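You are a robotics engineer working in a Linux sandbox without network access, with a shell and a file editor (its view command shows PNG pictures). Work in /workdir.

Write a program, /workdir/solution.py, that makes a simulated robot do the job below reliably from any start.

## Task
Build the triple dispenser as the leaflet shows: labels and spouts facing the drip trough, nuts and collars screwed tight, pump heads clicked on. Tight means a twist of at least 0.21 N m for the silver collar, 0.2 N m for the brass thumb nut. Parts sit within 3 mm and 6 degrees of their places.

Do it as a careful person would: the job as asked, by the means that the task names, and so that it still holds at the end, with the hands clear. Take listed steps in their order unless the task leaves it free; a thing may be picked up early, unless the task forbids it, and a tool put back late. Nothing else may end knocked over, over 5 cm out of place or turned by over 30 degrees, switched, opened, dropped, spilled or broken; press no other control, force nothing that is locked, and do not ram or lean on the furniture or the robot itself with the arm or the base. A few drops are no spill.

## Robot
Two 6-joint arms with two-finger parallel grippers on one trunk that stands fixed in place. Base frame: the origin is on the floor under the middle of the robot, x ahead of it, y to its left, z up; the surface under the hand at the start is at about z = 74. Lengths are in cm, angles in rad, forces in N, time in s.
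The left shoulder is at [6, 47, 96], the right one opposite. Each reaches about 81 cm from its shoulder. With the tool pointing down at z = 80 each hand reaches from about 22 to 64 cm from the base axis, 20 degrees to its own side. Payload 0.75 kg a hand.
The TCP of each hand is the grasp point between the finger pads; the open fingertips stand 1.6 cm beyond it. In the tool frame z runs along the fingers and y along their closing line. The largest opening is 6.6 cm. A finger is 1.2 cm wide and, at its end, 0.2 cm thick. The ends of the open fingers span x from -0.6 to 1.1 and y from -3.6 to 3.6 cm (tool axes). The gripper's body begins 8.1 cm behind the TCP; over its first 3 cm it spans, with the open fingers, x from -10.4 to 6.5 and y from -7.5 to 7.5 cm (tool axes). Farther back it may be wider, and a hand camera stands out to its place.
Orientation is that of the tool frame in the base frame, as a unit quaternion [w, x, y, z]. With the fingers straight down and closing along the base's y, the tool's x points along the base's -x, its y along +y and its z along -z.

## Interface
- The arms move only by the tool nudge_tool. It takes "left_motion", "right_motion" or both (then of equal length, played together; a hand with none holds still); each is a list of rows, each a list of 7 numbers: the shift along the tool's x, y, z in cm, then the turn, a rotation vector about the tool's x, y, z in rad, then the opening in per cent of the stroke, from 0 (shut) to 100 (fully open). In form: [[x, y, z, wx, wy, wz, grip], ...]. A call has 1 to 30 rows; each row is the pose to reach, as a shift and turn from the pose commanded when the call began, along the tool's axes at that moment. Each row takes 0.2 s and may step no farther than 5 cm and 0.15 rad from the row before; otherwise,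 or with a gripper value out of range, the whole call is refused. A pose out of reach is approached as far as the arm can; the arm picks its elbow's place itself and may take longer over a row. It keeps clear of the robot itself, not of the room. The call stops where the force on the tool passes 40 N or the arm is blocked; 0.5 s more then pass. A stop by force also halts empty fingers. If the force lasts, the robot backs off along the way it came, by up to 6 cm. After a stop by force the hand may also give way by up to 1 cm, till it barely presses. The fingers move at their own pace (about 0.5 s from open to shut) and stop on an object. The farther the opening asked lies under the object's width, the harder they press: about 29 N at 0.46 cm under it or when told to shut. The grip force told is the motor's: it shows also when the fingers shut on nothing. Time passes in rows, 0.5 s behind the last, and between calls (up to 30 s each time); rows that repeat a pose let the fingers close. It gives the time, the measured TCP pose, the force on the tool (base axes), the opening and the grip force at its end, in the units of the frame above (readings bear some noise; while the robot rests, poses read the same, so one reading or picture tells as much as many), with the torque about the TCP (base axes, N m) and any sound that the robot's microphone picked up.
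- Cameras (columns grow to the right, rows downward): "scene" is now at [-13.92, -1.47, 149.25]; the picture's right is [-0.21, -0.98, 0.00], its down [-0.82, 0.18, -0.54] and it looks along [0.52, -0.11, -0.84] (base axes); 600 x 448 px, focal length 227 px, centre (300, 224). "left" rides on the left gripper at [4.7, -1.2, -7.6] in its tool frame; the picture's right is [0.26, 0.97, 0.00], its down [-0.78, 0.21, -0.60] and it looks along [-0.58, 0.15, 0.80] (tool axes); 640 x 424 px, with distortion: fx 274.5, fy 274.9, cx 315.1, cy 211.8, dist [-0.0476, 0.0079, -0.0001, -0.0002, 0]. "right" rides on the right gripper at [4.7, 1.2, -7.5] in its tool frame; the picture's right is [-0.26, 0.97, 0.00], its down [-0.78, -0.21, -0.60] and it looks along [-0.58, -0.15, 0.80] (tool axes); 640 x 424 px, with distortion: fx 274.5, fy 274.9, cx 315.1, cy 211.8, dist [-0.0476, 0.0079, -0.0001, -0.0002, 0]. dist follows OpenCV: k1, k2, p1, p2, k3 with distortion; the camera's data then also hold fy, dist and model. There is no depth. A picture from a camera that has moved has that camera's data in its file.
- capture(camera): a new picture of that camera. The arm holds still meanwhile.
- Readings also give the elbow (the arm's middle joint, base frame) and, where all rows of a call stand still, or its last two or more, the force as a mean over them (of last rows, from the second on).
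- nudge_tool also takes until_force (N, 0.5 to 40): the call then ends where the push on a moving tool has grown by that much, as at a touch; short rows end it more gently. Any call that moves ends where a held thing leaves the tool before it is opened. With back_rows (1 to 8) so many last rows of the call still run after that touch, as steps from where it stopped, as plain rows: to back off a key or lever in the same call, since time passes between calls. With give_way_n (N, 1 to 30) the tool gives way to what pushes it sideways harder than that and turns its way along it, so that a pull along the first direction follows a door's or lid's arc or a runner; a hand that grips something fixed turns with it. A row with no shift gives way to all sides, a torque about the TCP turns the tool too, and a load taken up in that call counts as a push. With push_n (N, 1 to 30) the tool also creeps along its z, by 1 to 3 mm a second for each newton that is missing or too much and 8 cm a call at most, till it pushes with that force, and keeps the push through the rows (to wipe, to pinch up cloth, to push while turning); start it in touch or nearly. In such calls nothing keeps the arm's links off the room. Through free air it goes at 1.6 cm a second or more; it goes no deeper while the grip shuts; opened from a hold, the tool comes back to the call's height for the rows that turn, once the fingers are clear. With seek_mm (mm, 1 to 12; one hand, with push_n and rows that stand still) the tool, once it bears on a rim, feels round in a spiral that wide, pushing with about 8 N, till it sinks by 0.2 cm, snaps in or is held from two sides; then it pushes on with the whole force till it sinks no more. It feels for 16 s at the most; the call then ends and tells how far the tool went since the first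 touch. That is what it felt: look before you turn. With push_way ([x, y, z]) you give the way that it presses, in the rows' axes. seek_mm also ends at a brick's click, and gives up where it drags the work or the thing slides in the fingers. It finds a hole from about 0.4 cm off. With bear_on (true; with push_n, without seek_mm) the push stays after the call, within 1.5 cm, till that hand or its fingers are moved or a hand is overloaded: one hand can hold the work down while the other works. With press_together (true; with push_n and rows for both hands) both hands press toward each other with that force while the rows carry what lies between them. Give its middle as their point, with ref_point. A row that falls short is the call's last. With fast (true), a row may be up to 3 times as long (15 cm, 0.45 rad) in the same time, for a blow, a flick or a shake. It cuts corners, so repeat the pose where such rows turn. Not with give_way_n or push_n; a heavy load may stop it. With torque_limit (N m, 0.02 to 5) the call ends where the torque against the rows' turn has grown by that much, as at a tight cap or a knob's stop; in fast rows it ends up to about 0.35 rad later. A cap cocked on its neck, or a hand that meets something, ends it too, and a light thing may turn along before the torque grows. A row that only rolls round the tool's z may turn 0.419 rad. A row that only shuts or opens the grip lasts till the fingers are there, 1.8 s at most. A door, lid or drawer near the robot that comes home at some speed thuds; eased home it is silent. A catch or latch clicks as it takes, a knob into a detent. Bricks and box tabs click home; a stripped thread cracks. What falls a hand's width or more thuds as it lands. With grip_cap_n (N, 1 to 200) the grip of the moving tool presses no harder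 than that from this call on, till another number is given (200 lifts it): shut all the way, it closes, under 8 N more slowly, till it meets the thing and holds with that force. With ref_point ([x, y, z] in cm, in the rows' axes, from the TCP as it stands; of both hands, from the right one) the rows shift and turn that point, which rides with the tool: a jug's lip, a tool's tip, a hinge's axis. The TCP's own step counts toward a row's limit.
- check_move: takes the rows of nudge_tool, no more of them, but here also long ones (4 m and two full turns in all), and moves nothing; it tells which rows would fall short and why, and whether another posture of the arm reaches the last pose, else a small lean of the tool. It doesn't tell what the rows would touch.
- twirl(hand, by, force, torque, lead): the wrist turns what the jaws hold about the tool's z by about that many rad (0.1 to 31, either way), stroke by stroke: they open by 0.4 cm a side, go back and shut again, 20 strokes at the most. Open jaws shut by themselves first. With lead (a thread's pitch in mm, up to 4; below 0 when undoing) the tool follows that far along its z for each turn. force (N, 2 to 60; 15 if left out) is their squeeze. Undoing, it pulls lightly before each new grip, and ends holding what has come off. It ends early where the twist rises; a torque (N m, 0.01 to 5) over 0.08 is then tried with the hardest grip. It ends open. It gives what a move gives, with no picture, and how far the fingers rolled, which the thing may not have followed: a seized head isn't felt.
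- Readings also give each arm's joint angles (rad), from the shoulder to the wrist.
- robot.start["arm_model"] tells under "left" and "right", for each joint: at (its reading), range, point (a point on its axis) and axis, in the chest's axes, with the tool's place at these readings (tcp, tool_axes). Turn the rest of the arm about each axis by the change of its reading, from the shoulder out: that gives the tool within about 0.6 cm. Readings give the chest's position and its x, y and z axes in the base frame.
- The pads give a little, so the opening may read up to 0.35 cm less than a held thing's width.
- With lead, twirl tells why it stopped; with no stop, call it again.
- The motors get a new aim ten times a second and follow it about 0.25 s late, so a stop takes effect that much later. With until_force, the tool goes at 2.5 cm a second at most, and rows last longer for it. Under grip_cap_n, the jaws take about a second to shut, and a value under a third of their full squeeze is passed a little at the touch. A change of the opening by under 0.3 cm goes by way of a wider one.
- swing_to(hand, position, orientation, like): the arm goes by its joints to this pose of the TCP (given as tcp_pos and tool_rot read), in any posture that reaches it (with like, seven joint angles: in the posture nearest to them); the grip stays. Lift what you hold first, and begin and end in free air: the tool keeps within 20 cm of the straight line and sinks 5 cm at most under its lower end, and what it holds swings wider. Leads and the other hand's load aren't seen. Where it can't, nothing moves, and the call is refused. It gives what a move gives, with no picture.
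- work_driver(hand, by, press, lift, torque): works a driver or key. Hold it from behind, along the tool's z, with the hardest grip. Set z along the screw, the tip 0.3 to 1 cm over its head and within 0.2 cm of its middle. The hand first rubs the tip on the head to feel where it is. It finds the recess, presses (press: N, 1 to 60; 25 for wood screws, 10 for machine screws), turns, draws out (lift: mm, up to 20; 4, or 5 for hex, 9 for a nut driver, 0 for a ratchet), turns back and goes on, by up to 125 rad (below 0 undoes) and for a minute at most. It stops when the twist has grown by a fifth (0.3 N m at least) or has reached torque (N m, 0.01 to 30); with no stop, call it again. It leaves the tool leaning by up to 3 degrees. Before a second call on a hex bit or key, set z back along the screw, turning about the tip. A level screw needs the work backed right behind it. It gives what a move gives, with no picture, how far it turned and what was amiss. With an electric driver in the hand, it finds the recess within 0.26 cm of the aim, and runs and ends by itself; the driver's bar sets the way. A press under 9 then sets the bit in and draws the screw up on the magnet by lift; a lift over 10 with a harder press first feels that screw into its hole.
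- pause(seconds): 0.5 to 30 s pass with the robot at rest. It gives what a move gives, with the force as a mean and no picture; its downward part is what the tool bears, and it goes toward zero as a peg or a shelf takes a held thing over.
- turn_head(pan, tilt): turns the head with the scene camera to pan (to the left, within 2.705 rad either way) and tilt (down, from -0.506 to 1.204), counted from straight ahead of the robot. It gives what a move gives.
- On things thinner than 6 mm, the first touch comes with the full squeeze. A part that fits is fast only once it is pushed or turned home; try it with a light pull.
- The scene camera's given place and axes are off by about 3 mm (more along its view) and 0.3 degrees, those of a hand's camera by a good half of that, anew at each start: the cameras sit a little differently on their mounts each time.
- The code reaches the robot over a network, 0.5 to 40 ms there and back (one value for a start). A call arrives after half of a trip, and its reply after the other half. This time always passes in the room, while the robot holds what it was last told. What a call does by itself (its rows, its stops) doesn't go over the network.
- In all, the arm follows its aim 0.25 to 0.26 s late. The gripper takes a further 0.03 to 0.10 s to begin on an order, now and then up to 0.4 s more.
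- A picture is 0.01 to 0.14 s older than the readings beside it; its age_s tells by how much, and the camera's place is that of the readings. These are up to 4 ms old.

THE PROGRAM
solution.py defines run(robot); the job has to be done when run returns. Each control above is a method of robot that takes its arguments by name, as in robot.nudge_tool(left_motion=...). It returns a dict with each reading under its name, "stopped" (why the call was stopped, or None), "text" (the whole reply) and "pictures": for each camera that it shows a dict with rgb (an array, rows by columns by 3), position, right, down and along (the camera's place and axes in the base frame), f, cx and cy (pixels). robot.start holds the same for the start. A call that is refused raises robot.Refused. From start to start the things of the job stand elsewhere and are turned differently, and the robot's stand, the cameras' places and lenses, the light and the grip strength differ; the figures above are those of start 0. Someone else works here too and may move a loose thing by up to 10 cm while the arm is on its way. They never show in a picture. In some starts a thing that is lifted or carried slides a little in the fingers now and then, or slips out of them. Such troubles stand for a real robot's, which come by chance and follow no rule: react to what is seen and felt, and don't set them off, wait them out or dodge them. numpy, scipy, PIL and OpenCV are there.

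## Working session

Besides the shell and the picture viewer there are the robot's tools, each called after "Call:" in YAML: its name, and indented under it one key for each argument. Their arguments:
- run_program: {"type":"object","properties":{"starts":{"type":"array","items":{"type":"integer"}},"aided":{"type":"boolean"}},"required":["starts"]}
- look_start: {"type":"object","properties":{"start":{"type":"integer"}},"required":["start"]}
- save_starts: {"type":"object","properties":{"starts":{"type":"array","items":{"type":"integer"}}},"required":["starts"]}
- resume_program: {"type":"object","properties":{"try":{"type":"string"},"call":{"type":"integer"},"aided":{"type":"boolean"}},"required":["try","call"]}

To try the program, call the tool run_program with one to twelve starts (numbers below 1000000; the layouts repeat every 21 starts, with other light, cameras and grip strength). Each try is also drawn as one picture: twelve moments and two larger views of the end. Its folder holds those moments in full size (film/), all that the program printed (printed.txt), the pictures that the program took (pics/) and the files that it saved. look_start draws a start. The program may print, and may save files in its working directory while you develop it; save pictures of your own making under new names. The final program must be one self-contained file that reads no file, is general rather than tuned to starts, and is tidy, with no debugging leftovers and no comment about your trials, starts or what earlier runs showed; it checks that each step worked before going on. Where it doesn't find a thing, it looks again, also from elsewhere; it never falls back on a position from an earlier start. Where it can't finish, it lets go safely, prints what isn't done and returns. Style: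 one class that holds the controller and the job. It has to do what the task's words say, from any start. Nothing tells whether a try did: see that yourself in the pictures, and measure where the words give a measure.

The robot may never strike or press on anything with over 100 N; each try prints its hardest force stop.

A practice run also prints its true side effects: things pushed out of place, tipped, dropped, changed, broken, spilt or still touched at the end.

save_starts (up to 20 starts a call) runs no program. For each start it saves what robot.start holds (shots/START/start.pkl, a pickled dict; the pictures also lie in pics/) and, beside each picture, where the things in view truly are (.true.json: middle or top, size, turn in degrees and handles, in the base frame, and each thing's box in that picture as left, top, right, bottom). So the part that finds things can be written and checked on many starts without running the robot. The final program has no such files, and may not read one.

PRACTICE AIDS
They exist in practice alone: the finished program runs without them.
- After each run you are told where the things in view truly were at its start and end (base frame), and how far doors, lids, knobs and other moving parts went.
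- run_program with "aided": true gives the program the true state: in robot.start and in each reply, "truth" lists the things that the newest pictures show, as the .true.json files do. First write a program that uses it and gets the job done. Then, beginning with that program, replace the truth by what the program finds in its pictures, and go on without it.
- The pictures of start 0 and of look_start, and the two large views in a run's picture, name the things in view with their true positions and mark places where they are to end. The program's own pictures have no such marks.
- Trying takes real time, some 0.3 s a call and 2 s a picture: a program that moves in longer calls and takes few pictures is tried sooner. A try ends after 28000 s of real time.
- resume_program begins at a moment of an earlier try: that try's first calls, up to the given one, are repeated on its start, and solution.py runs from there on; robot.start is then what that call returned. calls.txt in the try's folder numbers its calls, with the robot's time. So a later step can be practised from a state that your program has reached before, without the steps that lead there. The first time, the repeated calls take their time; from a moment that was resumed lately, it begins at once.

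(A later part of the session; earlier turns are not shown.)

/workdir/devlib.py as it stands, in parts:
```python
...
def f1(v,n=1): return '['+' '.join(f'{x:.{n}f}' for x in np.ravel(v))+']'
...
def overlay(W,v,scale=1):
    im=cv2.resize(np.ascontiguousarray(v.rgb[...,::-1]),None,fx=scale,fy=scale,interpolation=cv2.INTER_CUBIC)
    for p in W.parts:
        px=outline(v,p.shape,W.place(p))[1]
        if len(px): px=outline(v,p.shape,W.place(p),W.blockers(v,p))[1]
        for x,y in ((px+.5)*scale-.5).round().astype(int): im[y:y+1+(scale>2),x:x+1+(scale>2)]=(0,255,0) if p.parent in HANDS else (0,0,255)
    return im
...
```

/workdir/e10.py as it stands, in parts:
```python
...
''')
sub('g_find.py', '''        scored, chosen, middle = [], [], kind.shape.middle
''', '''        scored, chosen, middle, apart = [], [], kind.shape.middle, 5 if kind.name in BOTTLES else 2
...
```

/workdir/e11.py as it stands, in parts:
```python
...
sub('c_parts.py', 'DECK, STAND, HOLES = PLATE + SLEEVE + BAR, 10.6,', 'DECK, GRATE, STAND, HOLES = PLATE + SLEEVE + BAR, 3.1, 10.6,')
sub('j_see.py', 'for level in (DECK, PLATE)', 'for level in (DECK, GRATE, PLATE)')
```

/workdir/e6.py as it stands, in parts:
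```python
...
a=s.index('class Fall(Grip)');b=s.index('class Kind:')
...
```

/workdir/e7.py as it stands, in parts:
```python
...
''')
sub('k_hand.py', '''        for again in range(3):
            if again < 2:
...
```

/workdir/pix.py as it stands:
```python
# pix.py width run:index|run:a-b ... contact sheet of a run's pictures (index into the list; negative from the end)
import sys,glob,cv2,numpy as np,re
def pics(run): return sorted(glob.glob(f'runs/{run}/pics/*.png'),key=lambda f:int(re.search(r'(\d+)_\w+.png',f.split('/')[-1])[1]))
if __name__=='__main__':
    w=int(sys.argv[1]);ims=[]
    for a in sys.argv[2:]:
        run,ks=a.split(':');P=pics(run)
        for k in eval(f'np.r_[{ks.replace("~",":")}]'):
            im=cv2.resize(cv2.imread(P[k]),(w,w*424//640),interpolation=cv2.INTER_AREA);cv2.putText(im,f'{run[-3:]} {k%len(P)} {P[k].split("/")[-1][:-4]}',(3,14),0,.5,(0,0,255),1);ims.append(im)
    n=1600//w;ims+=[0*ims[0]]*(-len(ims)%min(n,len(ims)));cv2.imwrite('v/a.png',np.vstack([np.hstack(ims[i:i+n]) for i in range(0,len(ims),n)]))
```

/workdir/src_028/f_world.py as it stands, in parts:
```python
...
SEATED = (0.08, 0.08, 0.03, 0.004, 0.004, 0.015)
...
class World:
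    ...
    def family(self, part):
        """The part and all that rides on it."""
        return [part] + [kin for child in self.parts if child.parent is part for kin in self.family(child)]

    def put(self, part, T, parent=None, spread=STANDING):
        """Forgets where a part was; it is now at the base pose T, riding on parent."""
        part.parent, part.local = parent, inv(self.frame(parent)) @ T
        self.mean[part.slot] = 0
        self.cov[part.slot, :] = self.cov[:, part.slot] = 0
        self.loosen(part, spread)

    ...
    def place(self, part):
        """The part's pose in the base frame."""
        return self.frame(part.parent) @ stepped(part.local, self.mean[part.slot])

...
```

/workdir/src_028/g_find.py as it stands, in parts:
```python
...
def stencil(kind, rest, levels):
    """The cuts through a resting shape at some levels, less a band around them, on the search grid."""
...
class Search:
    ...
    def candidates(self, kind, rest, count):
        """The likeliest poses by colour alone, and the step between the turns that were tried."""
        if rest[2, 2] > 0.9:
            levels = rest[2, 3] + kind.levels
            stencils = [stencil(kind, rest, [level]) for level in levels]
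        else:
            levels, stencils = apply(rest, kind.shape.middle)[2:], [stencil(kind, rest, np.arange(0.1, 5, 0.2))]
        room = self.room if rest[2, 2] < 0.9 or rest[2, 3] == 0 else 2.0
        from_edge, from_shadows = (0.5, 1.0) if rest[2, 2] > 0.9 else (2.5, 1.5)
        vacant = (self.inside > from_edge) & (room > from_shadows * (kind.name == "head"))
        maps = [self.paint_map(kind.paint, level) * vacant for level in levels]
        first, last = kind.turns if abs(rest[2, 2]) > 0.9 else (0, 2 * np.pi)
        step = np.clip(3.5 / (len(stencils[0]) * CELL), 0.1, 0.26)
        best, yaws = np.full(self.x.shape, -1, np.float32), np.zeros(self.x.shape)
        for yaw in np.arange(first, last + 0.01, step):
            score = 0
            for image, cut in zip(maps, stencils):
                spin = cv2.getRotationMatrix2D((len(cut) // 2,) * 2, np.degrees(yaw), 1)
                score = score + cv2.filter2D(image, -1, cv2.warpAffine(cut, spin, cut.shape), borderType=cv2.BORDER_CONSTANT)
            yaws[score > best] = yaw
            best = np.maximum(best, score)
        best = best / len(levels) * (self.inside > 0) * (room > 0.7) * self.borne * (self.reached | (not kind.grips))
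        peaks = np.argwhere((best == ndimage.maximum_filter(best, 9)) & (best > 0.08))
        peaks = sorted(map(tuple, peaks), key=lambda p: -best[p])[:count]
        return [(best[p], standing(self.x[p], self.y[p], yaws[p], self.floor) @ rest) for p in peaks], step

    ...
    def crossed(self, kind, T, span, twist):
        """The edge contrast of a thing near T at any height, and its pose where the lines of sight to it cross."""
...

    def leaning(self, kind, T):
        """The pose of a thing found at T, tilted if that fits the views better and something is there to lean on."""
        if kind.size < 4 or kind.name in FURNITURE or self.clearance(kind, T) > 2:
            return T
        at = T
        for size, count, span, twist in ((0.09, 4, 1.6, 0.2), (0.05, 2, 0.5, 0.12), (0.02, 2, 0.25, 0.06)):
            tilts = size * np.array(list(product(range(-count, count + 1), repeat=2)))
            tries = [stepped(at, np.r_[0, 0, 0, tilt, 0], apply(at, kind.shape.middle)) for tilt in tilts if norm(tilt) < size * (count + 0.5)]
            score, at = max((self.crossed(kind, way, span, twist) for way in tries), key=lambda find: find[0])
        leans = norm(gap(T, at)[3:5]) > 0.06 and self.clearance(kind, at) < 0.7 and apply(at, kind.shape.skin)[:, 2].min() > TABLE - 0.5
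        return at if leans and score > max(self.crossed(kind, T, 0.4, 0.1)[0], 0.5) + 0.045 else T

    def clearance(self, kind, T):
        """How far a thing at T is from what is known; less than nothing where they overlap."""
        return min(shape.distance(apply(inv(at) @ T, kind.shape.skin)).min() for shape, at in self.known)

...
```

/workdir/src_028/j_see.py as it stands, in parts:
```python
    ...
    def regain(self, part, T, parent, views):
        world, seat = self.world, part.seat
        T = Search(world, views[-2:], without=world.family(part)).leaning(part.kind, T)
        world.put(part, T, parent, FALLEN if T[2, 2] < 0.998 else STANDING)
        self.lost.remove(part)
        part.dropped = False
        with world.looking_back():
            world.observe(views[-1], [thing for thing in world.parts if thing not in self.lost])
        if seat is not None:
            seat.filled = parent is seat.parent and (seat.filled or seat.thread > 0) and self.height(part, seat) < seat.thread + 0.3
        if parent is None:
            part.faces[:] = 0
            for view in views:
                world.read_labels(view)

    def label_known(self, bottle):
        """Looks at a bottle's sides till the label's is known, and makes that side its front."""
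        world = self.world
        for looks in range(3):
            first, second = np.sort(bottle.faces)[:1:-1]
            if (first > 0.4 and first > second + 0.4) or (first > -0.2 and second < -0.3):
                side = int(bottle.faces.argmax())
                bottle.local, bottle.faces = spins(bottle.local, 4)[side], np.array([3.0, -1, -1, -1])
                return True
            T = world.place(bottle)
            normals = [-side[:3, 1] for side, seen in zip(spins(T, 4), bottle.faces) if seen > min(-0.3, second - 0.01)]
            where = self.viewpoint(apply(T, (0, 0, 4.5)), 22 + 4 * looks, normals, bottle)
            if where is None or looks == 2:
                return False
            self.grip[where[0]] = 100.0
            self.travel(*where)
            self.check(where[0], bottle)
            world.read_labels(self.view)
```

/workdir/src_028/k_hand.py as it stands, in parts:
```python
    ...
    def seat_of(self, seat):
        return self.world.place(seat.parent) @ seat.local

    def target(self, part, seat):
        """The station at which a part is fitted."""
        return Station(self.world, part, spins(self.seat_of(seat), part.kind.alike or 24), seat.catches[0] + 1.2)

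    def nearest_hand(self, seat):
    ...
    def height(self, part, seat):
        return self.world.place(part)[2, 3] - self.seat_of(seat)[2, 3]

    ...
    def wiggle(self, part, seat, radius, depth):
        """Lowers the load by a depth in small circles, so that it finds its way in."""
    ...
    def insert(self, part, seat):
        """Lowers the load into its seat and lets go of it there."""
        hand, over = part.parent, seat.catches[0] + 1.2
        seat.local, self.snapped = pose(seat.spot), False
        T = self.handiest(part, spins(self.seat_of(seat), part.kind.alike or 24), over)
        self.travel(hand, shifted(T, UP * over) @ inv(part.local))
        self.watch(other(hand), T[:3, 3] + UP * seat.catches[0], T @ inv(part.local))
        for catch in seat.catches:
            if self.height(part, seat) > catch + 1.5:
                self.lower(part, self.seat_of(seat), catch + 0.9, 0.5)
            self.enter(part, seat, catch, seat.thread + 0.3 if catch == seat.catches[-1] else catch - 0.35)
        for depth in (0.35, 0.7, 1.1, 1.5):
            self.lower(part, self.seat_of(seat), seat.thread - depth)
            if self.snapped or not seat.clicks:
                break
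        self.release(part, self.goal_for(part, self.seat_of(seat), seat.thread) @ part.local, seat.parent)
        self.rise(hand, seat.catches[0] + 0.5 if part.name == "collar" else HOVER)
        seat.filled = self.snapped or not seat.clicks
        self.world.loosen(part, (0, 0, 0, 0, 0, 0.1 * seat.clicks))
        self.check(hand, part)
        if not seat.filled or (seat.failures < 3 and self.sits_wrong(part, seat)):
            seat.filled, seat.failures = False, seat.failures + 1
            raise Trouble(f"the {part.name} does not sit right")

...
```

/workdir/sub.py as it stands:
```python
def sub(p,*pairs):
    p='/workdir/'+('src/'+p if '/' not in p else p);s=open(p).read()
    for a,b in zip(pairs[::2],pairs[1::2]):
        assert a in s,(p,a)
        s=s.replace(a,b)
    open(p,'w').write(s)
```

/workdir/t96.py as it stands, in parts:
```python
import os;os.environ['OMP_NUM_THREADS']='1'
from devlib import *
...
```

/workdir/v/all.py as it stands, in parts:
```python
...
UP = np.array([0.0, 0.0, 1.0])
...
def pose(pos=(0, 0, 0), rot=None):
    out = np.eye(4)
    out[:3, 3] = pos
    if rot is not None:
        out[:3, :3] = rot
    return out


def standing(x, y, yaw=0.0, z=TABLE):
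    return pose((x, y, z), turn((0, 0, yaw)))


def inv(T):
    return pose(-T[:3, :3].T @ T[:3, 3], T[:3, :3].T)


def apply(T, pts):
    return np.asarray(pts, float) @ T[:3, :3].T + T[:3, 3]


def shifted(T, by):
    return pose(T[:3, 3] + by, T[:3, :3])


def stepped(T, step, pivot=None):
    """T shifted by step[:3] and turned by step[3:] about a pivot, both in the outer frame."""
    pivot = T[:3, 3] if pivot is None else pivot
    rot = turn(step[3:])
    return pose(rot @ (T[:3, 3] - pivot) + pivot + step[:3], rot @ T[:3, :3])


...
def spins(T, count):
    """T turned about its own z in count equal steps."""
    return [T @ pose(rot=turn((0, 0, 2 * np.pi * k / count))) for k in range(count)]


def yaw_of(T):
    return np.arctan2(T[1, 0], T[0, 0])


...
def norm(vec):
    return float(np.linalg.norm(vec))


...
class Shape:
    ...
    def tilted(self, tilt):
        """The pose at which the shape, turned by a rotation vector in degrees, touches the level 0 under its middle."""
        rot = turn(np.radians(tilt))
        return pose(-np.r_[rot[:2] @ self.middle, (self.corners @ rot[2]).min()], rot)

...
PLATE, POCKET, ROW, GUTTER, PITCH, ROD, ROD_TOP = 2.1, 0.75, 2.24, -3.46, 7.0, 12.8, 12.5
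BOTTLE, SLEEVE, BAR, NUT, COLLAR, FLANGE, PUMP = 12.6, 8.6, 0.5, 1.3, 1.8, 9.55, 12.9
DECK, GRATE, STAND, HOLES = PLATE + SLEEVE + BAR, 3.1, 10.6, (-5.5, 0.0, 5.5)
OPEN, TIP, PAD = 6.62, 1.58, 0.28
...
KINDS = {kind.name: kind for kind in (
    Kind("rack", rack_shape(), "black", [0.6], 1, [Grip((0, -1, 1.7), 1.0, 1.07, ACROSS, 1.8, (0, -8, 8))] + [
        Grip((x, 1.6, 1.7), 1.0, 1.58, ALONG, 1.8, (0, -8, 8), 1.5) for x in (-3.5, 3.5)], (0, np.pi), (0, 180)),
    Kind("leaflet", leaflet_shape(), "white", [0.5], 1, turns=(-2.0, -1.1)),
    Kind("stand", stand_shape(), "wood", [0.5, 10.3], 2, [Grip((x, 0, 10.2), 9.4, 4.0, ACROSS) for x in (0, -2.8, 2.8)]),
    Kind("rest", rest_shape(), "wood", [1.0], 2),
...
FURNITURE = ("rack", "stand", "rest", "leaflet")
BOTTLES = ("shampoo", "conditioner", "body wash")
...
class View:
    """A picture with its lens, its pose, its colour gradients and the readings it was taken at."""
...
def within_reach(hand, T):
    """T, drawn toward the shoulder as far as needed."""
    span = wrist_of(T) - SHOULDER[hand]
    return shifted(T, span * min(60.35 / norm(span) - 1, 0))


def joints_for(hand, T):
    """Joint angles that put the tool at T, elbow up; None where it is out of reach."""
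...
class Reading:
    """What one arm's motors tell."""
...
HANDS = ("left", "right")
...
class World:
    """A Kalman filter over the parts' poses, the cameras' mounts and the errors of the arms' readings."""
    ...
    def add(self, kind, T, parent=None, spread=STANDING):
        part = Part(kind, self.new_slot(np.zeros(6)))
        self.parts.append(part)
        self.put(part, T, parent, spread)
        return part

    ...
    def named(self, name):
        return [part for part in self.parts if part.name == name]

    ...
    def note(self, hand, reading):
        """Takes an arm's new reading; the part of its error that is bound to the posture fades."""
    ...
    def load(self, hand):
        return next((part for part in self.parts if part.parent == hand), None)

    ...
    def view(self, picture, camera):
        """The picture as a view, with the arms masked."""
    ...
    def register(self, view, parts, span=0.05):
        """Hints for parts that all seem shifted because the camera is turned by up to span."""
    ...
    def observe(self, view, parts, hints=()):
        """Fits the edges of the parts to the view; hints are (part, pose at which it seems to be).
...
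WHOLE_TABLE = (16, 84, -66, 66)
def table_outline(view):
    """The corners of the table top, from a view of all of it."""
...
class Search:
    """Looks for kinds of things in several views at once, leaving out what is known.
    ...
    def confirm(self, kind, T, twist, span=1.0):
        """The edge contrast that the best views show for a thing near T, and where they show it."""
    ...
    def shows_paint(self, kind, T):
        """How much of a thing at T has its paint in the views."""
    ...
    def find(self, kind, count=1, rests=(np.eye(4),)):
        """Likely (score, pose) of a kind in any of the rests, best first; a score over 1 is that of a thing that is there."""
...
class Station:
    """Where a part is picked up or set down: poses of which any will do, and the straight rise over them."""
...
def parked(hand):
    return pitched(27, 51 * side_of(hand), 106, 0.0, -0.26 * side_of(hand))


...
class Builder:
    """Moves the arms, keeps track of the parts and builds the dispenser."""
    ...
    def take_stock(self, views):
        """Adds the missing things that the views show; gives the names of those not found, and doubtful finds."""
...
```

```bash
cd /workdir; cat src/i_ctrl.py; rm -f v/a.png; python3 pix.py 533 028_start111:114~123
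```

```text
# ------------------------------------------------------------------ the controller and the job

class Trouble(Exception):
    """A step did not work."""


def pitched(x, y, z, pitch=0.0, yaw=0.0):
    """A tool pose with the fingers down, pitched forward and then turned."""
    return pose((x, y, z), turn((0, 0, yaw)) @ turn((0, -pitch, 0)) @ DOWN)


def parked(hand):
    return pitched(27, 51 * side_of(hand), 106, 0.0, -0.26 * side_of(hand))


SWEEP = ((27, 18, -0.1), (50, 21, 0.0), (52, 43, 0.0), (39, 45, -0.1), (27, 43, -0.1))
SMALLEST = np.array([0.0015, 0.003, 0.003, 0.0012, 0.0012, 0.002])
AIMS = ((0, 0, 0), (0, 0, 0), (0, 0, 1), (0, 0, -1), (1, 0, 0), (-1, 0, 0), (0, 1, 0), (0, -1, 0))
TOUCH, ROLL, TIGHT = 4.5, 2.75, (0.27, 0.22)


class Builder:
    """Moves the arms, keeps track of the parts and builds the dispenser."""

    def __init__(self, robot):
        self.robot, self.world = robot, World()
        self.aim, self.grip, self.view = {}, {hand: 100.0 for hand in HANDS}, None
        self.learned = {hand: np.zeros((2, 6)) for hand in HANDS}
        self.ways = {hand: np.zeros(6) for hand in HANDS}
        self.adrift, self.lost, self.snapped = set(HANDS), [], False
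        self.rack = self.stand_at = self.watching = None
        self.take(robot.start)

    # -------------------------------------------------------------- talking to the robot

    def take(self, reply):
        for hand in HANDS:
            self.world.note(hand, Reading(hand, reply))
        return self.listen(reply)

    def listen(self, reply):
        """Keeps track of whether the last click was that of a part snapping on, not off."""
        sounds = re.findall("snap|pop", "".join(re.findall("^heard.*", reply.get("text", ""), re.MULTILINE)))
        self.snapped = sounds[-1] == "snap" if sounds else self.snapped
        return reply

    def joints(self, hand):
        return self.world.readings[hand].joints

    def command(self, hand, q, way):
        """The command that brings to q joints that move this way (+1, -1) or rest (0)."""
        steady, friction = lag_of(q)
        forth, back = self.learned[hand]
        return np.clip(q + steady + (forth + back) / 2 + way * np.maximum(friction + (forth - back) / 2, 0), *STOPS)

    def anchor(self, hand):
        """Makes the commanded pose exactly known again, in free air."""
        self.ways[hand] = np.zeros(6)
        q = self.command(hand, self.joints(hand), 0)
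        T = tool_at(hand, q)
        like = np.insert(q * (-1, 1, 1, -1, 1, -1) if hand == "left" else q, 2, 0.0)
        try:
            self.take(self.robot.swing_to(hand=hand, position=T[:3, 3].tolist(), like=like.tolist(),
                                          orientation=np.roll(Rotation.from_matrix(T[:3, :3]).as_quat(), 1).tolist()))
            self.aim[hand] = T
            self.adrift.discard(hand)
        except self.robot.Refused:
            self.aim.setdefault(hand, self.world.readings[hand].pose)

    def send(self, hand, steps, **options):
        """Plays steps from the commanded pose; notices a lost load and a stop that was not asked for."""
        rows = [[*map(float, step), self.grip[hand]] for step in steps]
        aims = [self.aim[hand] @ pose(step[:3], turn(step[3:])) for step in [np.zeros(6)] + list(steps)]
        reply = self.take(self.robot.nudge_tool(**{hand + "_motion": rows}, **options))
        stopped, part, q = reply["stopped"] or "", self.world.load(hand), self.joints(hand)
        self.aim[hand] = aims[-1]
        if stopped:
            self.adrift.add(hand)
            self.ways[hand] = np.zeros(6)
            self.aim[hand] = nearest_on(aims, tool_at(hand, q)) if "row's line" in stopped else tool_at(hand, q + lag_of(q)[0])
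        if part is not None and ("left the tool" in stopped or self.world.readings[hand].width < part.grip.width - 0.55):
            self.lose(part)
            raise Trouble(f"the {part.name} slipped from the fingers")
        if stopped and not options:
            raise Trouble(f"the {hand} arm was {stopped}")
        return reply

    def play(self, hand, aims, **options):
        """Commands the poses one after the other, with more rows where a step is too long."""
        poses, last = [], self.aim[hand]
        for T in aims:
            step = gap(last, T)
            count = int(max(norm(step[:3]) / 4.8, norm(step[3:]) / 0.14)) + 1
            poses += [stepped(last, step * (k + 1) / count) for k in range(count)]
            last = T
        for first in range(0, len(poses), 30):
            back = inv(self.aim[hand])
            reply = self.send(hand, [gap(np.eye(4), back @ T) for T in poses[first:first + 30]], **options)
            if reply["stopped"]:
                break
        return reply

    def roll(self, hand, to, pace=0.41, **options):
        """Turns the last joint alone toward an angle, by pace a row."""
        angle = np.clip(to - self.joints(hand)[5], -29.9 * pace, 29.9 * pace)
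        angles = np.linspace(0, angle, int(abs(angle) / pace) + 2)[1:]
        return self.send(hand, np.outer(angles, np.eye(6)[5]), **options)["stopped"] or ""

    def relax(self, hand):
        """Takes the push off the tool where it stands."""
        self.ways[hand] = np.zeros(6)
        self.drive(hand, [self.joints(hand)], False, until_force=38)

    def set_grip(self, hand, width, force=200):
        self.grip[hand] = float(np.clip(100 * width / OPEN, 0, 100))
        self.play(hand, [self.aim[hand]] * 3, grip_cap_n=force)
        return self.world.readings[hand].width

    def capture(self, camera):
        return self.world.view(self.listen(self.robot.capture(camera=camera))["pictures"][camera], camera)

    def lose(self, part):
        """Notes that a part has to be sought; a lost load is first thought to be under the hand."""
        world = self.world
        part = part.parent if part.parent in world.named("stand") else part
        T, seat = world.place(part), part.seat
        if part.parent in HANDS or part.kind.fall_of(T):
            part.dropped = bool(part.kind.falls)
        if part.parent in HANDS:
            if seat is not None and norm(gap(T, self.seat_of(seat))[:2]) < 1.3:
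                world.put(part, self.goal_for(part, self.seat_of(seat), seat.thread) @ part.local, seat.parent)
            elif norm(gap(T, part.origin[0])[:2]) < (1.0 if part.origin[1] is None else 2.5):
                world.put(part, *part.origin)
            else:
                world.put(part, standing(*apply(T, part.shape.middle)[:2], yaw_of(T)))
        if part not in self.lost:
            self.lost.append(part)

    # -------------------------------------------------------------- moving

    def drive(self, hand, targets, learn=True, **options):
        """Takes the joints through the targets, leading each by its sag and friction."""
        q, aims, ways = self.joints(hand), [], np.sign(self.ways[hand]) / 2
        for target in targets:
            moves = np.abs(target - q) > SMALLEST
            ways = np.where(moves, np.sign(target - q), ways)
            q = np.where(moves, target, q)
            aims.append(tool_at(hand, self.command(hand, q, ways)))
        self.ways[hand] = ways
        reply = self.play(hand, aims, **options)
        if learn and not reply["stopped"] and self.world.readings[hand].force[2] < TOUCH:
            short = q - self.joints(hand)
            if np.abs(short).max() > 0.025:
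                self.adrift.add(hand)
            else:
                short = np.clip(short, -0.01, 0.01) * (0.4, 0.5, 0.5, 0.25, 0.25, 0.25)
                self.learned[hand] = np.clip(self.learned[hand] + short * [ways == 1, ways == -1], -0.015, 0.015)
        return reply

    def follow(self, hand, tools, speed, learn=True, **options):
        """Moves the tool through true poses, easing in and out; speed in cm a row."""
        reads = [self.world.readings[hand].pose] + [self.world.as_read(hand, T) for T in tools]
        steps = [gap(a, b) for a, b in zip(reads, reads[1:])]
        marks = np.r_[0, np.cumsum([max(norm(s[:3]), 30 * norm(s[3:]), 1e-6) for s in steps])]
        ramp_rows = 3 if speed > 1 else 1
        count = int(np.ceil(marks[-1] / speed)) + ramp_rows - 1
        pace = np.minimum(np.minimum(np.arange(1, count + 1), np.arange(count, 0, -1) * 0.7) / ramp_rows, 1)
        targets = []
        for at in np.cumsum(pace) / pace.sum() * marks[-1]:
            k = min(np.searchsorted(marks, at - 1e-9) - 1, len(steps) - 1)
            T = stepped(reads[k], steps[k] * (at - marks[k]) / (marks[k + 1] - marks[k]))
            targets.append(joints_for(hand, within_reach(hand, T)))
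        return self.drive(hand, targets, learn, **options)

    def route(self, hand, goal):
        """The lowest way to a true pose that keeps clear of everything, and how much room it lacks."""
        part = self.world.load(hand)
        load = None if part is None else apply(part.local, part.shape.skin)
        width = max(self.world.readings[hand].width, self.grip[hand] * OPEN / 100)
        room, tight = Room(self.world, hand), [(np.inf, np.inf, None)]
        arm = Room(self.world, hand, self.world.parts + [BODY], self.world.arm(other(hand)))
        start = within_reach(hand, self.world.tool(hand))
        for tools in chain(routes(hand, start, goal), room.detours(start, goal, width, load)):
            free = np.minimum(*room.clearance(tools, width, load))
            steps = np.arange(len(tools))
            wanted = np.minimum(np.minimum(free[0] - 0.2 + 0.5 * steps, free[-1] - 0.2 + 0.5 * steps[::-1]), 2.3)
            apart = np.minimum(*arm.clearance(tools, width, load, False))
            lack = max((wanted - free).max(), 4 * (min(apart[0] - 0.2, 2.8) - apart.min()))
            if lack <= 0:
                return lack, tools
            tight.append((lack + 0.03 * max(T[2, 3] for T in tools), lack, tools))
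        return min(tight, key=lambda option: option[0])[1:]

    def travel(self, hand, goal):
        """Takes the tool to a true pose, slowly where there is little room; the other arm is parked if it is in the way."""
        if hand in self.adrift:
            self.anchor(hand)
        if hand == self.watching:
            self.watching = None
        lack, tools = self.route(hand, goal)
        if lack > 0 and side_of(hand) * self.world.tool(other(hand))[1, 3] > -44:
            self.park(other(hand))
            lack, tools = self.route(hand, goal)
        if lack > 2.1:
            raise Trouble(f"the {hand} arm has no free way")
        self.follow(hand, tools[1:], 3.6 if lack < 1.2 else 1.2)
        if hand in self.adrift:
            self.anchor(hand)
            self.follow(hand, [goal], 1.0)
        if self.world.load(hand) is not None:
            self.jolt(self.world.load(hand))

    def park(self, hand):
        self.watching = None
        lack, tools = self.route(hand, parked(hand))
        if lack > 3:
            raise Trouble(f"the {hand} arm has no free way back")
        self.follow(hand, tools[1:], 3.6)

    def rise(self, hand, height=HOVER, speed=0.8):
        """Lifts the tool straight up."""
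        now = self.world.tool(hand)
        self.follow(hand, [shifted(now, UP * up) for up in np.linspace(0, height, 5)[1:]], speed)

    def guard(self, hand):
        """A change of the force that the joints' friction does not reach in the arm's posture."""
        return float(np.interp(self.joints(hand)[2] - CRANK, (0.6, 1.6), (25, 14)))

    def sink(self, hand, tools, speed, press=0.0, learn=True):
        """Moves through true poses; tells whether the tool came to bear on something, and then eases off."""
        stopped = self.follow(hand, tools, speed, learn, until_force=min(self.guard(hand) + press, 38))["stopped"]
        touched = bool(stopped) or self.world.readings[hand].force[2] > TOUCH
        if touched:
            self.relax(hand)
        return touched

    def trim(self, hand, goal, point, within=0.07):
        """Brings a point of the tool over its place at the goal pose, and turns the tool right, by the wrist."""
        for _ in range(4):
            now, q = self.world.tool(hand), self.joints(hand)
            miss = np.r_[(apply(goal, point) - apply(now, point))[:2], gap(now, goal)[5]]
            if norm(miss[:2]) < within and abs(miss[2]) < max(0.007, within / 12):
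                break
            change = np.linalg.solve(jacobian(hand, q, apply(tool_at(hand, q), point))[[0, 1, 5], 3:], miss)
            change = np.r_[0, 0, 0, np.clip(change, -0.05, 0.05)]
            run_up = -0.008 * np.sign(change) * (np.abs(change) > SMALLEST) * (np.abs(change) < 0.007)
            self.drive(hand, [q + run_up] * 2 * bool(run_up.any()) + [q + change])

    def settle(self, hand, goal, point, within=0.07):
        """Brings the tool to a goal close by, exactly over it and about at its height."""
        for _ in range(3):
            miss = gap(self.world.tool(hand), goal)
            if abs(miss[2]) < 0.2 and norm(miss[3:5]) < 0.025 and norm(miss[:2]) < 0.4:
                break
            if hand in self.adrift:
                self.anchor(hand)
            if self.sink(hand, [goal], 0.4):
                goal = shifted(goal, 0.12 * UP)
                self.rise(hand, 0.3, 0.4)
                self.trim(hand, goal, point, within)
        self.trim(hand, goal, point, within)
```

View /workdir/v/a.png

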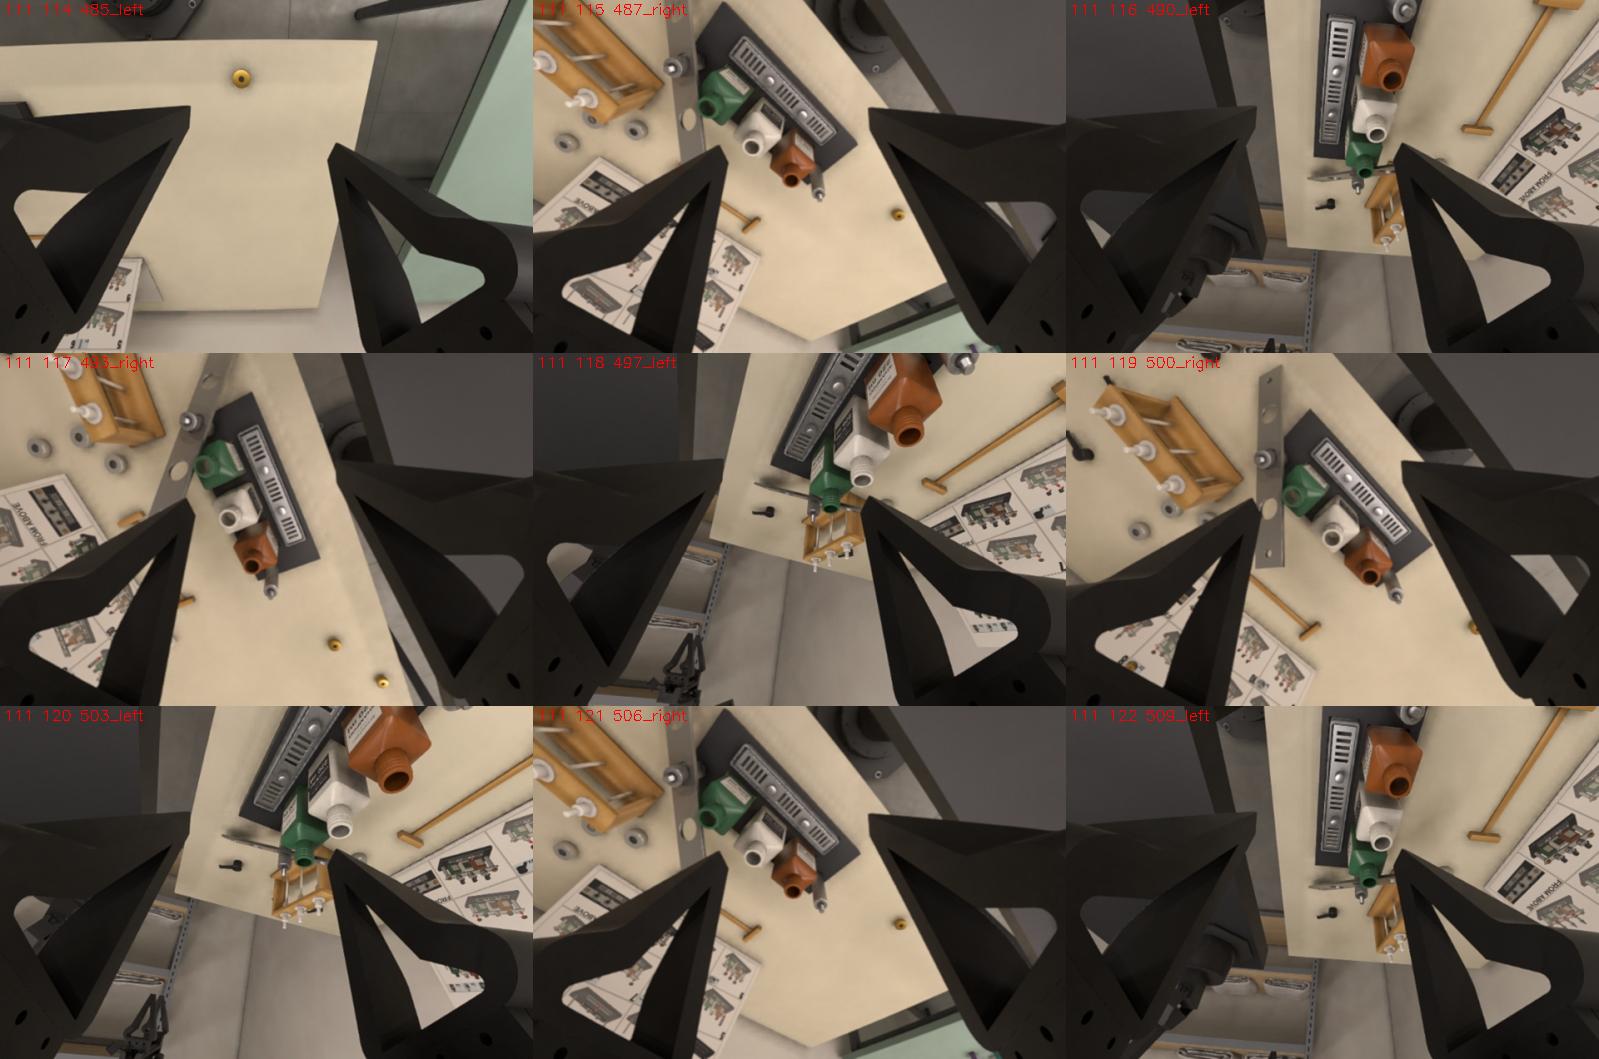

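```bash
cd /workdir; cat > e29.py <<'E'
from sub import sub
sub('j_see.py','''        if seat is not None:
            seat.filled = parent is seat.parent and''','''        if part.name == "stand":
            self.recount(part, views)
        if seat is not None:
            seat.filled = parent is seat.parent and''',
'''    def label_known(self, bottle):''','''    def recount(self, stand, views):
        """Reads anew in which of the stand's holes the pumps hang."""
        world, kind = self.world, KINDS["pump"]
        pumps = sorted(world.family(stand)[1:], key=lambda pump: pump.local[0, 3])
        search, holes = Search(world, views, without=pumps), {x: world.place(stand) @ pose((x, 0, STAND - FLANGE)) for x in HOLES}
        fullest = sorted(holes, key=lambda x: -search.confirm(kind, holes[x], 0, 0.4)[0] - search.shows_paint(kind, holes[x]))
        for pump, x in zip(pumps, sorted(fullest[:len(pumps)])):
            world.put(pump, holes[x], stand, SEATED)

    def label_known(self, bottle):''')
sub('k_hand.py','''        return Station(self.world, part, spins(self.seat_of(seat), part.kind.alike or 24), seat.catches[0] + 1.2)
''','''        poses = spins(shifted(self.seat_of(seat), UP * seat.thread), part.kind.alike or 24)
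        return Station(self.world, part, poses, seat.catches[0] + 1.2 - seat.thread)
''','''        for depth in (0.35, 0.7, 1.1, 1.5):
''','''        if part.name == "bar":
            self.wiggle(part, seat, 0.15, self.height(part, seat) + 0.7)
        for depth in (0.35, 0.7, 1.1, 1.5):
''')
E
PYTHONPATH=. python3 e29.py; sed -n 214,264p src/f_world.py; sed -n 280,296p src/f_world.py; cat runs/028_start111/pics/487_right.json | tr -d ' \n' | cut -c1-700; echo; cat devlib.py; grep -n "def tilted" -A12 src/b_shape.py; grep -n "def skin" -A14 src/b_shape.py; grep -n "def slide" -A28 src/d_view.py
```

```text
        return out

    def aim(self, view):
        """Gives the view its true pose; returns the camera's step for each change of the state."""
        slot = self.mount[view.camera]
        if view.camera == "scene":
            view.T, rot, out = stepped(view.given, self.mean[slot]), np.eye(3), self.sway(None, None)
        else:
            if self.readings[view.camera] is not view.reading:
                self.note(view.camera, view.reading)
            tool = self.tool(view.camera)
            view.T, rot = tool @ stepped(inv(view.reading.pose) @ view.given, self.mean[slot]), tool[:3, :3]
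            out = self.sway(view.camera, view.T[:3, 3])
        out[:, slot] = carry(rot, np.zeros(3), np.zeros(3))
        return out

    def view(self, picture, camera):
        """The picture as a view, with the arms masked."""
        view = View(picture, camera, self.readings.get(camera))
        self.aim(view)
        for hand in HANDS:
            now = self.readings[hand]
            if hand == camera:
                for hull in finger_hulls(now.width):
                    view.cover(view.free, apply(self.tool(hand), hull), 0, 3)
            else:
                for hull in finger_hulls(now.width):
                    view.cover(view.free, apply(self.tool(hand), hull * (1.1, 1.05, 1) + (0, 0, 0.2)), 0, 1)
                for shape, T in self.arm(hand)[1:4]:
                    for corners in shape.corners:
                        view.cover(view.free, apply(T, corners), 0)
        if camera not in self.creams:
            self.creams[camera] = view.table_colour()
        view.cream = self.creams[camera]
        return view

    def blockers(self, view, part=None, T=None, shape=None):
        """The other parts that may hide some of a part, or of a shape at T."""
        def cone(shape, T):
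            corners = apply(T, shape.corners.reshape(-1, 3)) - view.T[:3, 3]
            rays = corners / np.linalg.norm(corners, axis=1, keepdims=True)
            middle = rays.mean(0) / norm(rays.mean(0))
            return middle, np.arccos(np.clip((rays @ middle).min(), -1, 1))

        way, width = cone(shape or part.shape, self.place(part) if T is None else T)
        others = [(other.shape, self.place(other)) for other in self.parts if other is not part]
        cones = [cone(*other) for other in others]
        return [other for other, (axis, half) in zip(others, cones) if way @ axis > np.cos(min(width + half, 3))]

    def learn_mount(self, picture, hand):
        """Finds how the camera sits on the gripper from the edges of the open fingers."""
    def register(self, view, parts, span=0.05):
        """Hints for parts that all seem shifted because the camera is turned by up to span."""
        self.aim(view)
        eye, step = view.T[:3, 3], np.zeros(6)
        for cell, count in ((0.007, int(span / 0.007)), (0.0035, 3)):
            edges = {part: outline(view, part.shape, stepped(self.place(part), step, eye)) for part in parts}
            parts = [part for part in parts if edges[part][3].sum() > 5]
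            if not parts:
                return []
            turns = [(np.r_[0, 0, 0, axis * cell * gain], count // fewer)
                     for axis, gain, fewer in zip(view.T[:3, :3].T, (1, 1, 2), (1, 1, 3))]
            score, more = match(view, [np.concatenate(e) for e in zip(*(edges[part] for part in parts))], turns, eye)
            step = step + more
        return [(part, stepped(self.place(part), step, eye)) for part in parts] if score > 0.3 else []

    def probe(self, view, part):
        """Score and pose at which a part is best seen, of the poses that the doubt about it allows."""
{"position":[26.7,-13.15,113.58],"right":[-0.7439,0.6603,-0.1024],"down":[0.5202,0.6685,0.5315],"along":[0.4195,0.3422,-0.8409],"f":274.5,"cx":315.1,"cy":211.8,"fy":274.9,"dist":[-0.0476,0.0079,-0.0001,-0.0002,0],"model":"radial","age_s":0.035}

import pickle,json,sys,glob
_src=''.join(open(f).read() for f in sorted(glob.glob('/workdir/'+__import__('os').environ.get('SRC','src')+'/[a-z]_*.py')))
exec(compile(_src,'/workdir/v/all.py','exec'))
open('/workdir/v/all.py','w').write(_src)
def f1(v,n=1): return '['+' '.join(f'{x:.{n}f}' for x in np.ravel(v))+']'
def restore(S):
    b=Builder.__new__(Builder);W=b.world=World();W.mean,W.cov,W.table=S['mean'].copy(),S['cov'].copy(),S['table'];W.creams=dict(S.get('creams',{}))
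    for name,slot,par,local,faces,fitted,grip in S['parts']:
        p=Part(KINDS[name],slot);p.local,p.faces,p.fitted=local.copy(),faces.copy(),fitted;p.grip=None if grip is None else [*p.kind.grips,*(g for f in getattr(p.kind,"falls",()) for g in f.grips)][grip];p.parent=par;W.parts.append(p)
    for p in W.parts:
        if isinstance(p.parent,int): p.parent=W.parts[p.parent]
    for h,d in S['rd'].items():
        r=Reading.__new__(Reading);r.__dict__.update(d);W.readings[h]=r
    b.aim,b.grip,b.learned=dict(S['aim']),dict(S['grip']),S['learned'];b.lost=[W.parts[i] for i in S.get('lost',[])];b.rack=W.parts[0] if W.parts else None
    b.adrift=set();b.ways={h:np.zeros(6) for h in HANDS};b.watching=None;b.snapped=False;b.view=None
    return b
def shot(run,k):
    D=pickle.load(open(f'/workdir/runs/{run}/shot{k}.pkl','rb'));b=restore(D['state']);pic={**D['pic'],'rgb':cv2.imdecode(D['pic']['rgb'],1)}
    b.capture=lambda cam:b.world.view(pic,cam);return b,D['h'],pic,D
def overlay(W,v,scale=1):
    im=cv2.resize(np.ascontiguousarray(v.rgb[...,::-1]),None,fx=scale,fy=scale,interpolation=cv2.INTER_CUBIC)
    for p in W.parts:
        px=outline(v,p.shape,W.place(p))[1]
        if len(px): px=outline(v,p.shape,W.place(p),W.blockers(v,p))[1]
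        for x,y in ((px+.5)*scale-.5).round().astype(int): im[y:y+1+(scale>2),x:x+1+(scale>2)]=(0,255,0) if p.parent in HANDS else (0,0,255)
    return im
def set_joints(W,h,q):
    r=Reading.__new__(Reading);r.__dict__.update(vars(W.readings[h]));r.joints=q;r.pose=tool_at(h,q);W.note(h,r)
114:    def tilted(self, tilt):
115-        """The pose at which the shape, turned by a rotation vector in degrees, touches the level 0 under its middle."""
116-        rot = turn(np.radians(tilt))
117-        return pose(-np.r_[rot[:2] @ self.middle, (self.corners @ rot[2]).min()], rot)
118-
119-    def hides(self, eye, points, slack=0.03):
120-        """Which of the points lie behind this shape for an eye, all in the shape's frame."""
121-        x, y, a, b, r, z0, z1 = self.solids.T
122-        way = (points - eye)[:, None, :]
123-        way = np.where(np.abs(way) < 1e-9, 1e-9, way)
124-        is_round = r >= np.maximum(a, b) - 1e-6
125-        cut = np.where(is_round, 0, 0.3 * r) + slack
126-        low = (np.c_[x - a + cut, y - b + cut, z0 + slack] - eye) / way
96:    def skin(self):
97-        """Points all over the solids' sides."""
98-        points = []
99-        for x, y, a, b, r, z0, z1 in self.solids:
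100-            for z in np.linspace(z0, z1, 2 + int((z1 - z0) / 2.5)):
101-                ring = Shape().rim(x, y, max(a, 0.26), max(b, 0.26), max(r, 0.26), z).points
102-                points.append(ring[::3])
103-        return np.vstack(points)
104-
105-    @cached_property
106-    def box(self):
107-        corners = self.corners.reshape(-1, 3)
108-        return corners.min(0) - 0.1, corners.max(0) + 0.1
109-
110-    @cached_property
199:def slide(view, kind, T, span, twist, edges):
200-    """Score and pose of a thing with these edges that may have moved by span and turned by twist on its level."""
201-    cell = max(1.3 * norm(T[:3, 3] - view.T[:3, 3]) / view.focal[0], span / 18)
202-    size = kind.size if abs(T[2, 2]) < 0.9 else kind.length * (kind.alike > 0)
203-    turns = min(int(np.ceil(twist * size / cell)), 5)
204-    axes = np.eye(6)
205-    steps = [(axes[0] * cell, int(np.ceil(span / cell))), (axes[1] * cell, int(np.ceil(span / cell))),
206-             (axes[5] * twist / max(turns, 1), turns)]
207-    pivot = apply(T, kind.shape.middle)
208-    score, step = match(view, edges, steps, pivot)
209-    return score, stepped(T, step, pivot)
```

```bash
cd /workdir; cat > replay.py <<'E'
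# builds a world and views from a final run's saved pictures
import os;os.environ['OMP_NUM_THREADS']='1'
from devlib import *
from pix import pics
import time
cv2.setNumThreads(1)
S0=pickle.load(open(sorted(glob.glob('shots/*/start.pkl'))[0],'rb'))
def camT(p): return View(p,'scene',None).given
MOUNT={h:inv(Reading(h,S0).pose)@camT(S0['pictures'][h]) for h in HANDS}
def picture(f):
    p=json.load(open(f[:-3]+'json'));p['rgb']=cv2.imread(f)[...,::-1].copy();return p,f.split('_')[-1][:-4]
def reading(h,T):
    r=Reading.__new__(Reading);r.pose=T;r.joints=joints_for(h,within_reach(h,T));r.width=OPEN;r.force=np.zeros(3);return r
def view_of(W,f):
    p,h=picture(f)
    for k in HANDS: W.note(k,reading(k,camT(p)@inv(MOUNT[k]) if k==h else parked(k)))
    return W.view(p,h)
def surveyed(run):
    P=pics(run);b=Builder.__new__(Builder);W=b.world=World();b.lost=[]
    i=[k for k,f in enumerate(P) if 'scene' in f][-1]
    sc=view_of(W,P[i]);W.table=table_outline(sc)
    for name,area in (("rack", WHOLE_TABLE), ("leaflet", (60, 92, -35, 35))): W.add(KINDS[name],Search(W,[sc],area).find(KINDS[name])[0][1])
    b.rack=W.parts[0];W.observe(sc,W.parts);views=[sc]
    for k,f in enumerate(P[i+1:i+13]):
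        v=view_of(W,f);ps=[b.rack] if k%6==0 else W.parts;W.observe(v,ps,W.register(v,ps,0.13 if k%6==0 else 0.05));views.append(v)
    print(b.take_stock(views)[0]);return b,W,P
def seat_all(b,T):
    W=b.world;W.put(b.rack,T,None,(0.3,0.3,0.01,.001,.001,.02));put=lambda p,xyz,par=b.rack:W.put(p,W.place(par)@pose(xyz),par,SEATED)
    tr=W.named('trough')[0];put(tr,(0,GUTTER,POCKET));put(W.named('grid')[0],(0,0,.28),tr)
    for k,n in enumerate(BOTTLES): put(W.named(n)[0],((k-1)*PITCH,ROW,POCKET))
    for x,p in zip((-ROD,ROD),W.named('sleeve')): put(p,(x,ROW,PLATE))
if __name__=='__main__':
    b,W,P=surveyed('028_start111');seat_all(b,standing(37.0,-9.3,-np.pi/2));bar=W.named('bar')[0];others=[p for p in W.parts if p is not bar]
    print([(i,f.split('/')[-1][:-4]) for i,f in enumerate(P)][96:]);out=[]
    for i in range(100,len(P)):
        v=view_of(W,P[i]);W.observe(v,others,W.register(v,others,0.07));out.append((i,P[i],v.T,v.free,v.cream))
    pickle.dump((out,[(p.name,W.place(p),None if p.parent is None else W.parts.index(p.parent)) for p in W.parts],W.table),open('v/c111.pkl','wb'))
    print([(p.name,f1(W.place(p)[:3,3])) for p in W.parts]);cv2.imwrite('v/a.png',overlay(W,v))
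E
rm -f v/a.png; time python3 replay.py
```

```text
[]
[(96, '423_right'), (97, '425_right'), (98, '431_right'), (99, '434_right'), (100, '441_right'), (101, '449_right'), (102, '452_right'), (103, '462_right'), (104, '464_right'), (105, '466_right'), (106, '468_right'), (107, '470_right'), (108, '472_right'), (109, '474_right'), (110, '477_left'), (111, '479_left'), (112, '481_left'), (113, '483_left'), (114, '485_left'), (115, '487_right'), (116, '490_left'), (117, '493_right'), (118, '497_left'), (119, '500_right'), (120, '503_left'), (121, '506_right'), (122, '509_left')]
[('rack', '[36.9 -9.1 74.0]'), ('leaflet', '[68.6 -6.7 74.1]'), ('stand', '[49.3 -33.6 74.1]'), ('pump', '[48.6 -39.0 75.3]'), ('pump', '[49.3 -33.5 75.2]'), ('pump', '[50.0 -28.2 75.2]'), ('shampoo', '[39.1 -2.1 74.8]'), ('body wash', '[39.0 -16.0 74.8]'), ('trough', '[33.5 -9.4 74.7]'), ('grid', '[33.5 -9.4 75.0]'), ('bar', '[61.0 -4.3 75.4]'), ('rest', '[61.1 -4.3 74.0]'), ('nut', '[27.9 40.5 74.0]'), ('nut', '[34.6 26.4 74.0]'), ('conditioner', '[39.1 -9.1 74.8]'), ('head', '[35.7 -40.7 74.0]'), ('head', '[51.8 -47.5 74.0]'), ('head', '[65.4 -49.3 74.0]'), ('sleeve', '[39.2 3.7 76.1]'), ('sleeve', '[39.2 -21.9 76.1]'), ('collar', '[70.1 -33.3 74.0]'), ('collar', '[57.6 -24.3 74.0]'), ('collar', '[60.9 -30.9 74.0]')]
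real	0m19.536s
user	0m19.244s
sys	0m0.219s
```

View /workdir/v/a.png

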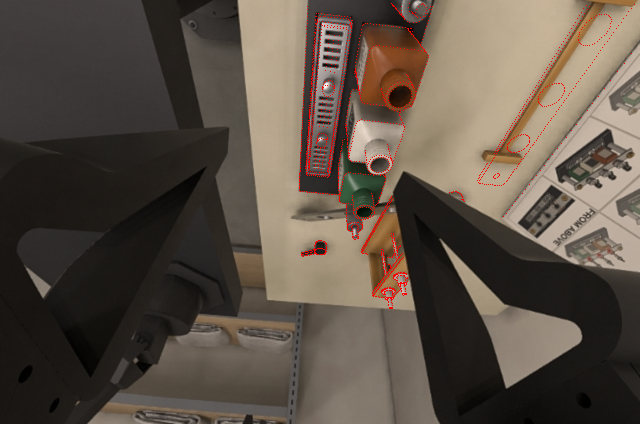

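```bash
cd /workdir; cat > e30.py <<'E'
from sub import sub
sub('g_find.py','''        if rest[2, 2] > 0.9:
            levels = rest[2, 3] + kind.levels
''','''        slopes = 0.1 < abs(rest[2, 0]) < 0.85
        if slopes:
            bands = np.linspace(0, 2 * rest[2, 3], 40).reshape(4, -1)
            levels, stencils = bands.mean(1), [stencil(kind, rest, band) for band in bands]
        elif rest[2, 2] > 0.9:
            levels = rest[2, 3] + kind.levels
''','''        room = self.room if rest[2, 2] < 0.9 or rest[2, 3] == 0 else 2.0
''','''        room = self.room if not slopes and (rest[2, 2] < 0.9 or rest[2, 3] == 0) else 2.0
''','''        first, last = kind.turns if abs(rest[2, 2]) > 0.9 else (0, 2 * np.pi)
''','''        first, last = kind.turns if abs(rest[2, 2]) > 0.9 and not slopes else (0, 2 * np.pi)
''','''    def leaning(self, kind, T):
        """The pose of a thing found at T, tilted if that fits the views better and something is there to lean on."""
        if kind.size < 4 or kind.name in FURNITURE or self.clearance(kind, T) > 2:
            return T
        at = T
        for size, count, span, twist in ((0.09, 4, 1.6, 0.2), (0.05, 2, 0.5, 0.12), (0.02, 2, 0.25, 0.06)):
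            tilts = size * np.array(list(product(range(-count, count + 1), repeat=2)))
            tries = [stepped(at, np.r_[0, 0, 0, tilt, 0], apply(at, kind.shape.middle)) for tilt in tilts if norm(tilt) < size * (count + 0.5)]
            score, at = max((self.crossed(kind, way, span, twist) for way in tries), key=lambda find: find[0])
''','''    def at_any_tilt(self, kind, T):
        """The best edge contrast of a thing near T at any height and tilt, and its pose."""
        for size, count, span, twist in ((0.09, 4, 1.6, 0.2), (0.05, 2, 0.5, 0.12), (0.02, 2, 0.25, 0.06)):
            tilts = size * np.array(list(product(range(-count, count + 1), repeat=2)))
            tries = [stepped(T, np.r_[0, 0, 0, tilt, 0], apply(T, kind.shape.middle)) for tilt in tilts if norm(tilt) < size * (count + 0.5)]
            score, T = max((self.crossed(kind, way, span, twist) for way in tries), key=lambda find: find[0])
        return score, T

    def leaning(self, kind, T):
        """The pose of a thing found at T, tilted if that fits the views better and something is there to lean on."""
        if kind.size < 4 or kind.name in FURNITURE or self.clearance(kind, T) > 2:
            return T
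        score, at = self.at_any_tilt(kind, T)
''')
E
PYTHONPATH=. python3 e30.py; cat > t102.py <<'E'
from replay import *
def load():
    out,parts,table=pickle.load(open('v/c111.pkl','rb'));W=World();W.table=table
    for h in HANDS: W.note(h,reading(h,parked(h)))
    for n,T,par in parts: W.add(KINDS[n],T)
    for p,(n,T,par) in zip(W.parts,parts):
        if par is not None: W.put(p,T,W.parts[par],SEATED)
    V={}
    for i,f,T,free,cream in out:
        p,h=picture(f);v=V[i]=View(p,h,None);v.T,v.free,v.cream=T,free,cream
    return W,V
if __name__=='__main__':
    W,V=load();bar=W.named('bar')[0];k=bar.kind;views=[V[i] for i in range(103,115)]
    t=time.time();S=Search(W,views,(20,62,-45,25),[bar]);C=[]
    for rest in [k.shape.tilted((0,s,0)) for s in range(12,50,7)]+[pose(UP*(POCKET+BOTTLE))]: C+=S.candidates(k,rest,2)[0]
    print(time.time()-t)
    d=lambda T:f'{f1(apply(T,k.shape.middle))} yaw {np.degrees(yaw_of(T)):.0f} slope {np.degrees(np.arcsin(T[2,0])):.0f} roll {np.degrees(np.arcsin(T[2,1])):.0f}'
    C.sort(key=lambda c:-c[0]);R=[]
    for c,T in C[:8]:
        e,at=S.confirm(k,T,0.1);print(f'{c:.2f} e{e:.2f} paint {S.shows_paint(k,at):.2f} clear {S.clearance(k,at):.1f}',d(at));R.append((c*e*e,at))
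    T=max(R,key=lambda r:r[0])[1];print(time.time()-t)
    for pair in ((115,116),(119,120),(117,119),(103,104)):
        S2=Search(W,[V[i] for i in pair],without=[bar]);s,at=S2.at_any_tilt(k,T);print(pair,f'{s:.2f} paint {S2.shows_paint(k,at):.2f}',d(at),time.time()-t)
    bar.local=T;cv2.imwrite('v/a.png',np.hstack([overlay(W,V[i]) for i in (119,120)]))
E
rm -f v/a.png; python3 t102.py
```

```text
4.046076774597168
0.50 e0.29 paint 0.85 clear 7.6 [60.5 -10.6 87.6] yaw 95 slope 0 roll 0
0.45 e0.45 paint 0.58 clear 0.2 [39.2 -22.1 82.2] yaw -127 slope -33 roll 0
0.43 e0.49 paint 0.78 clear -1.2 [39.7 -21.5 80.6] yaw -128 slope -26 roll 0
0.41 e0.39 paint 0.49 clear 0.3 [38.8 -22.4 83.6] yaw -125 slope -40 roll 0
0.40 e0.27 paint 0.77 clear 7.0 [60.8 -15.7 87.6] yaw 91 slope 0 roll 0
0.38 e0.41 paint 0.66 clear 0.7 [33.0 -18.1 79.0] yaw -91 slope -19 roll 0
0.35 e0.48 paint 0.64 clear -0.8 [40.5 -21.3 79.0] yaw -131 slope -19 roll -0
0.35 e0.32 paint 0.40 clear 0.6 [38.2 -22.2 84.8] yaw -122 slope -47 roll -0
4.974120140075684
(115, 116) 0.59 paint 0.35 [38.9 -21.7 82.0] yaw -126 slope -30 roll -18 7.297301769256592
(119, 120) 0.64 paint 0.53 [39.3 -21.8 81.8] yaw -129 slope -28 roll -17 9.761591911315918
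(117, 119) 0.59 paint 0.58 [39.5 -21.9 81.1] yaw -130 slope -25 roll -19 12.271957159042358
(103, 104) 0.60 paint 0.94 [39.6 -21.6 81.1] yaw -128 slope -29 roll -10 15.862720489501953
```

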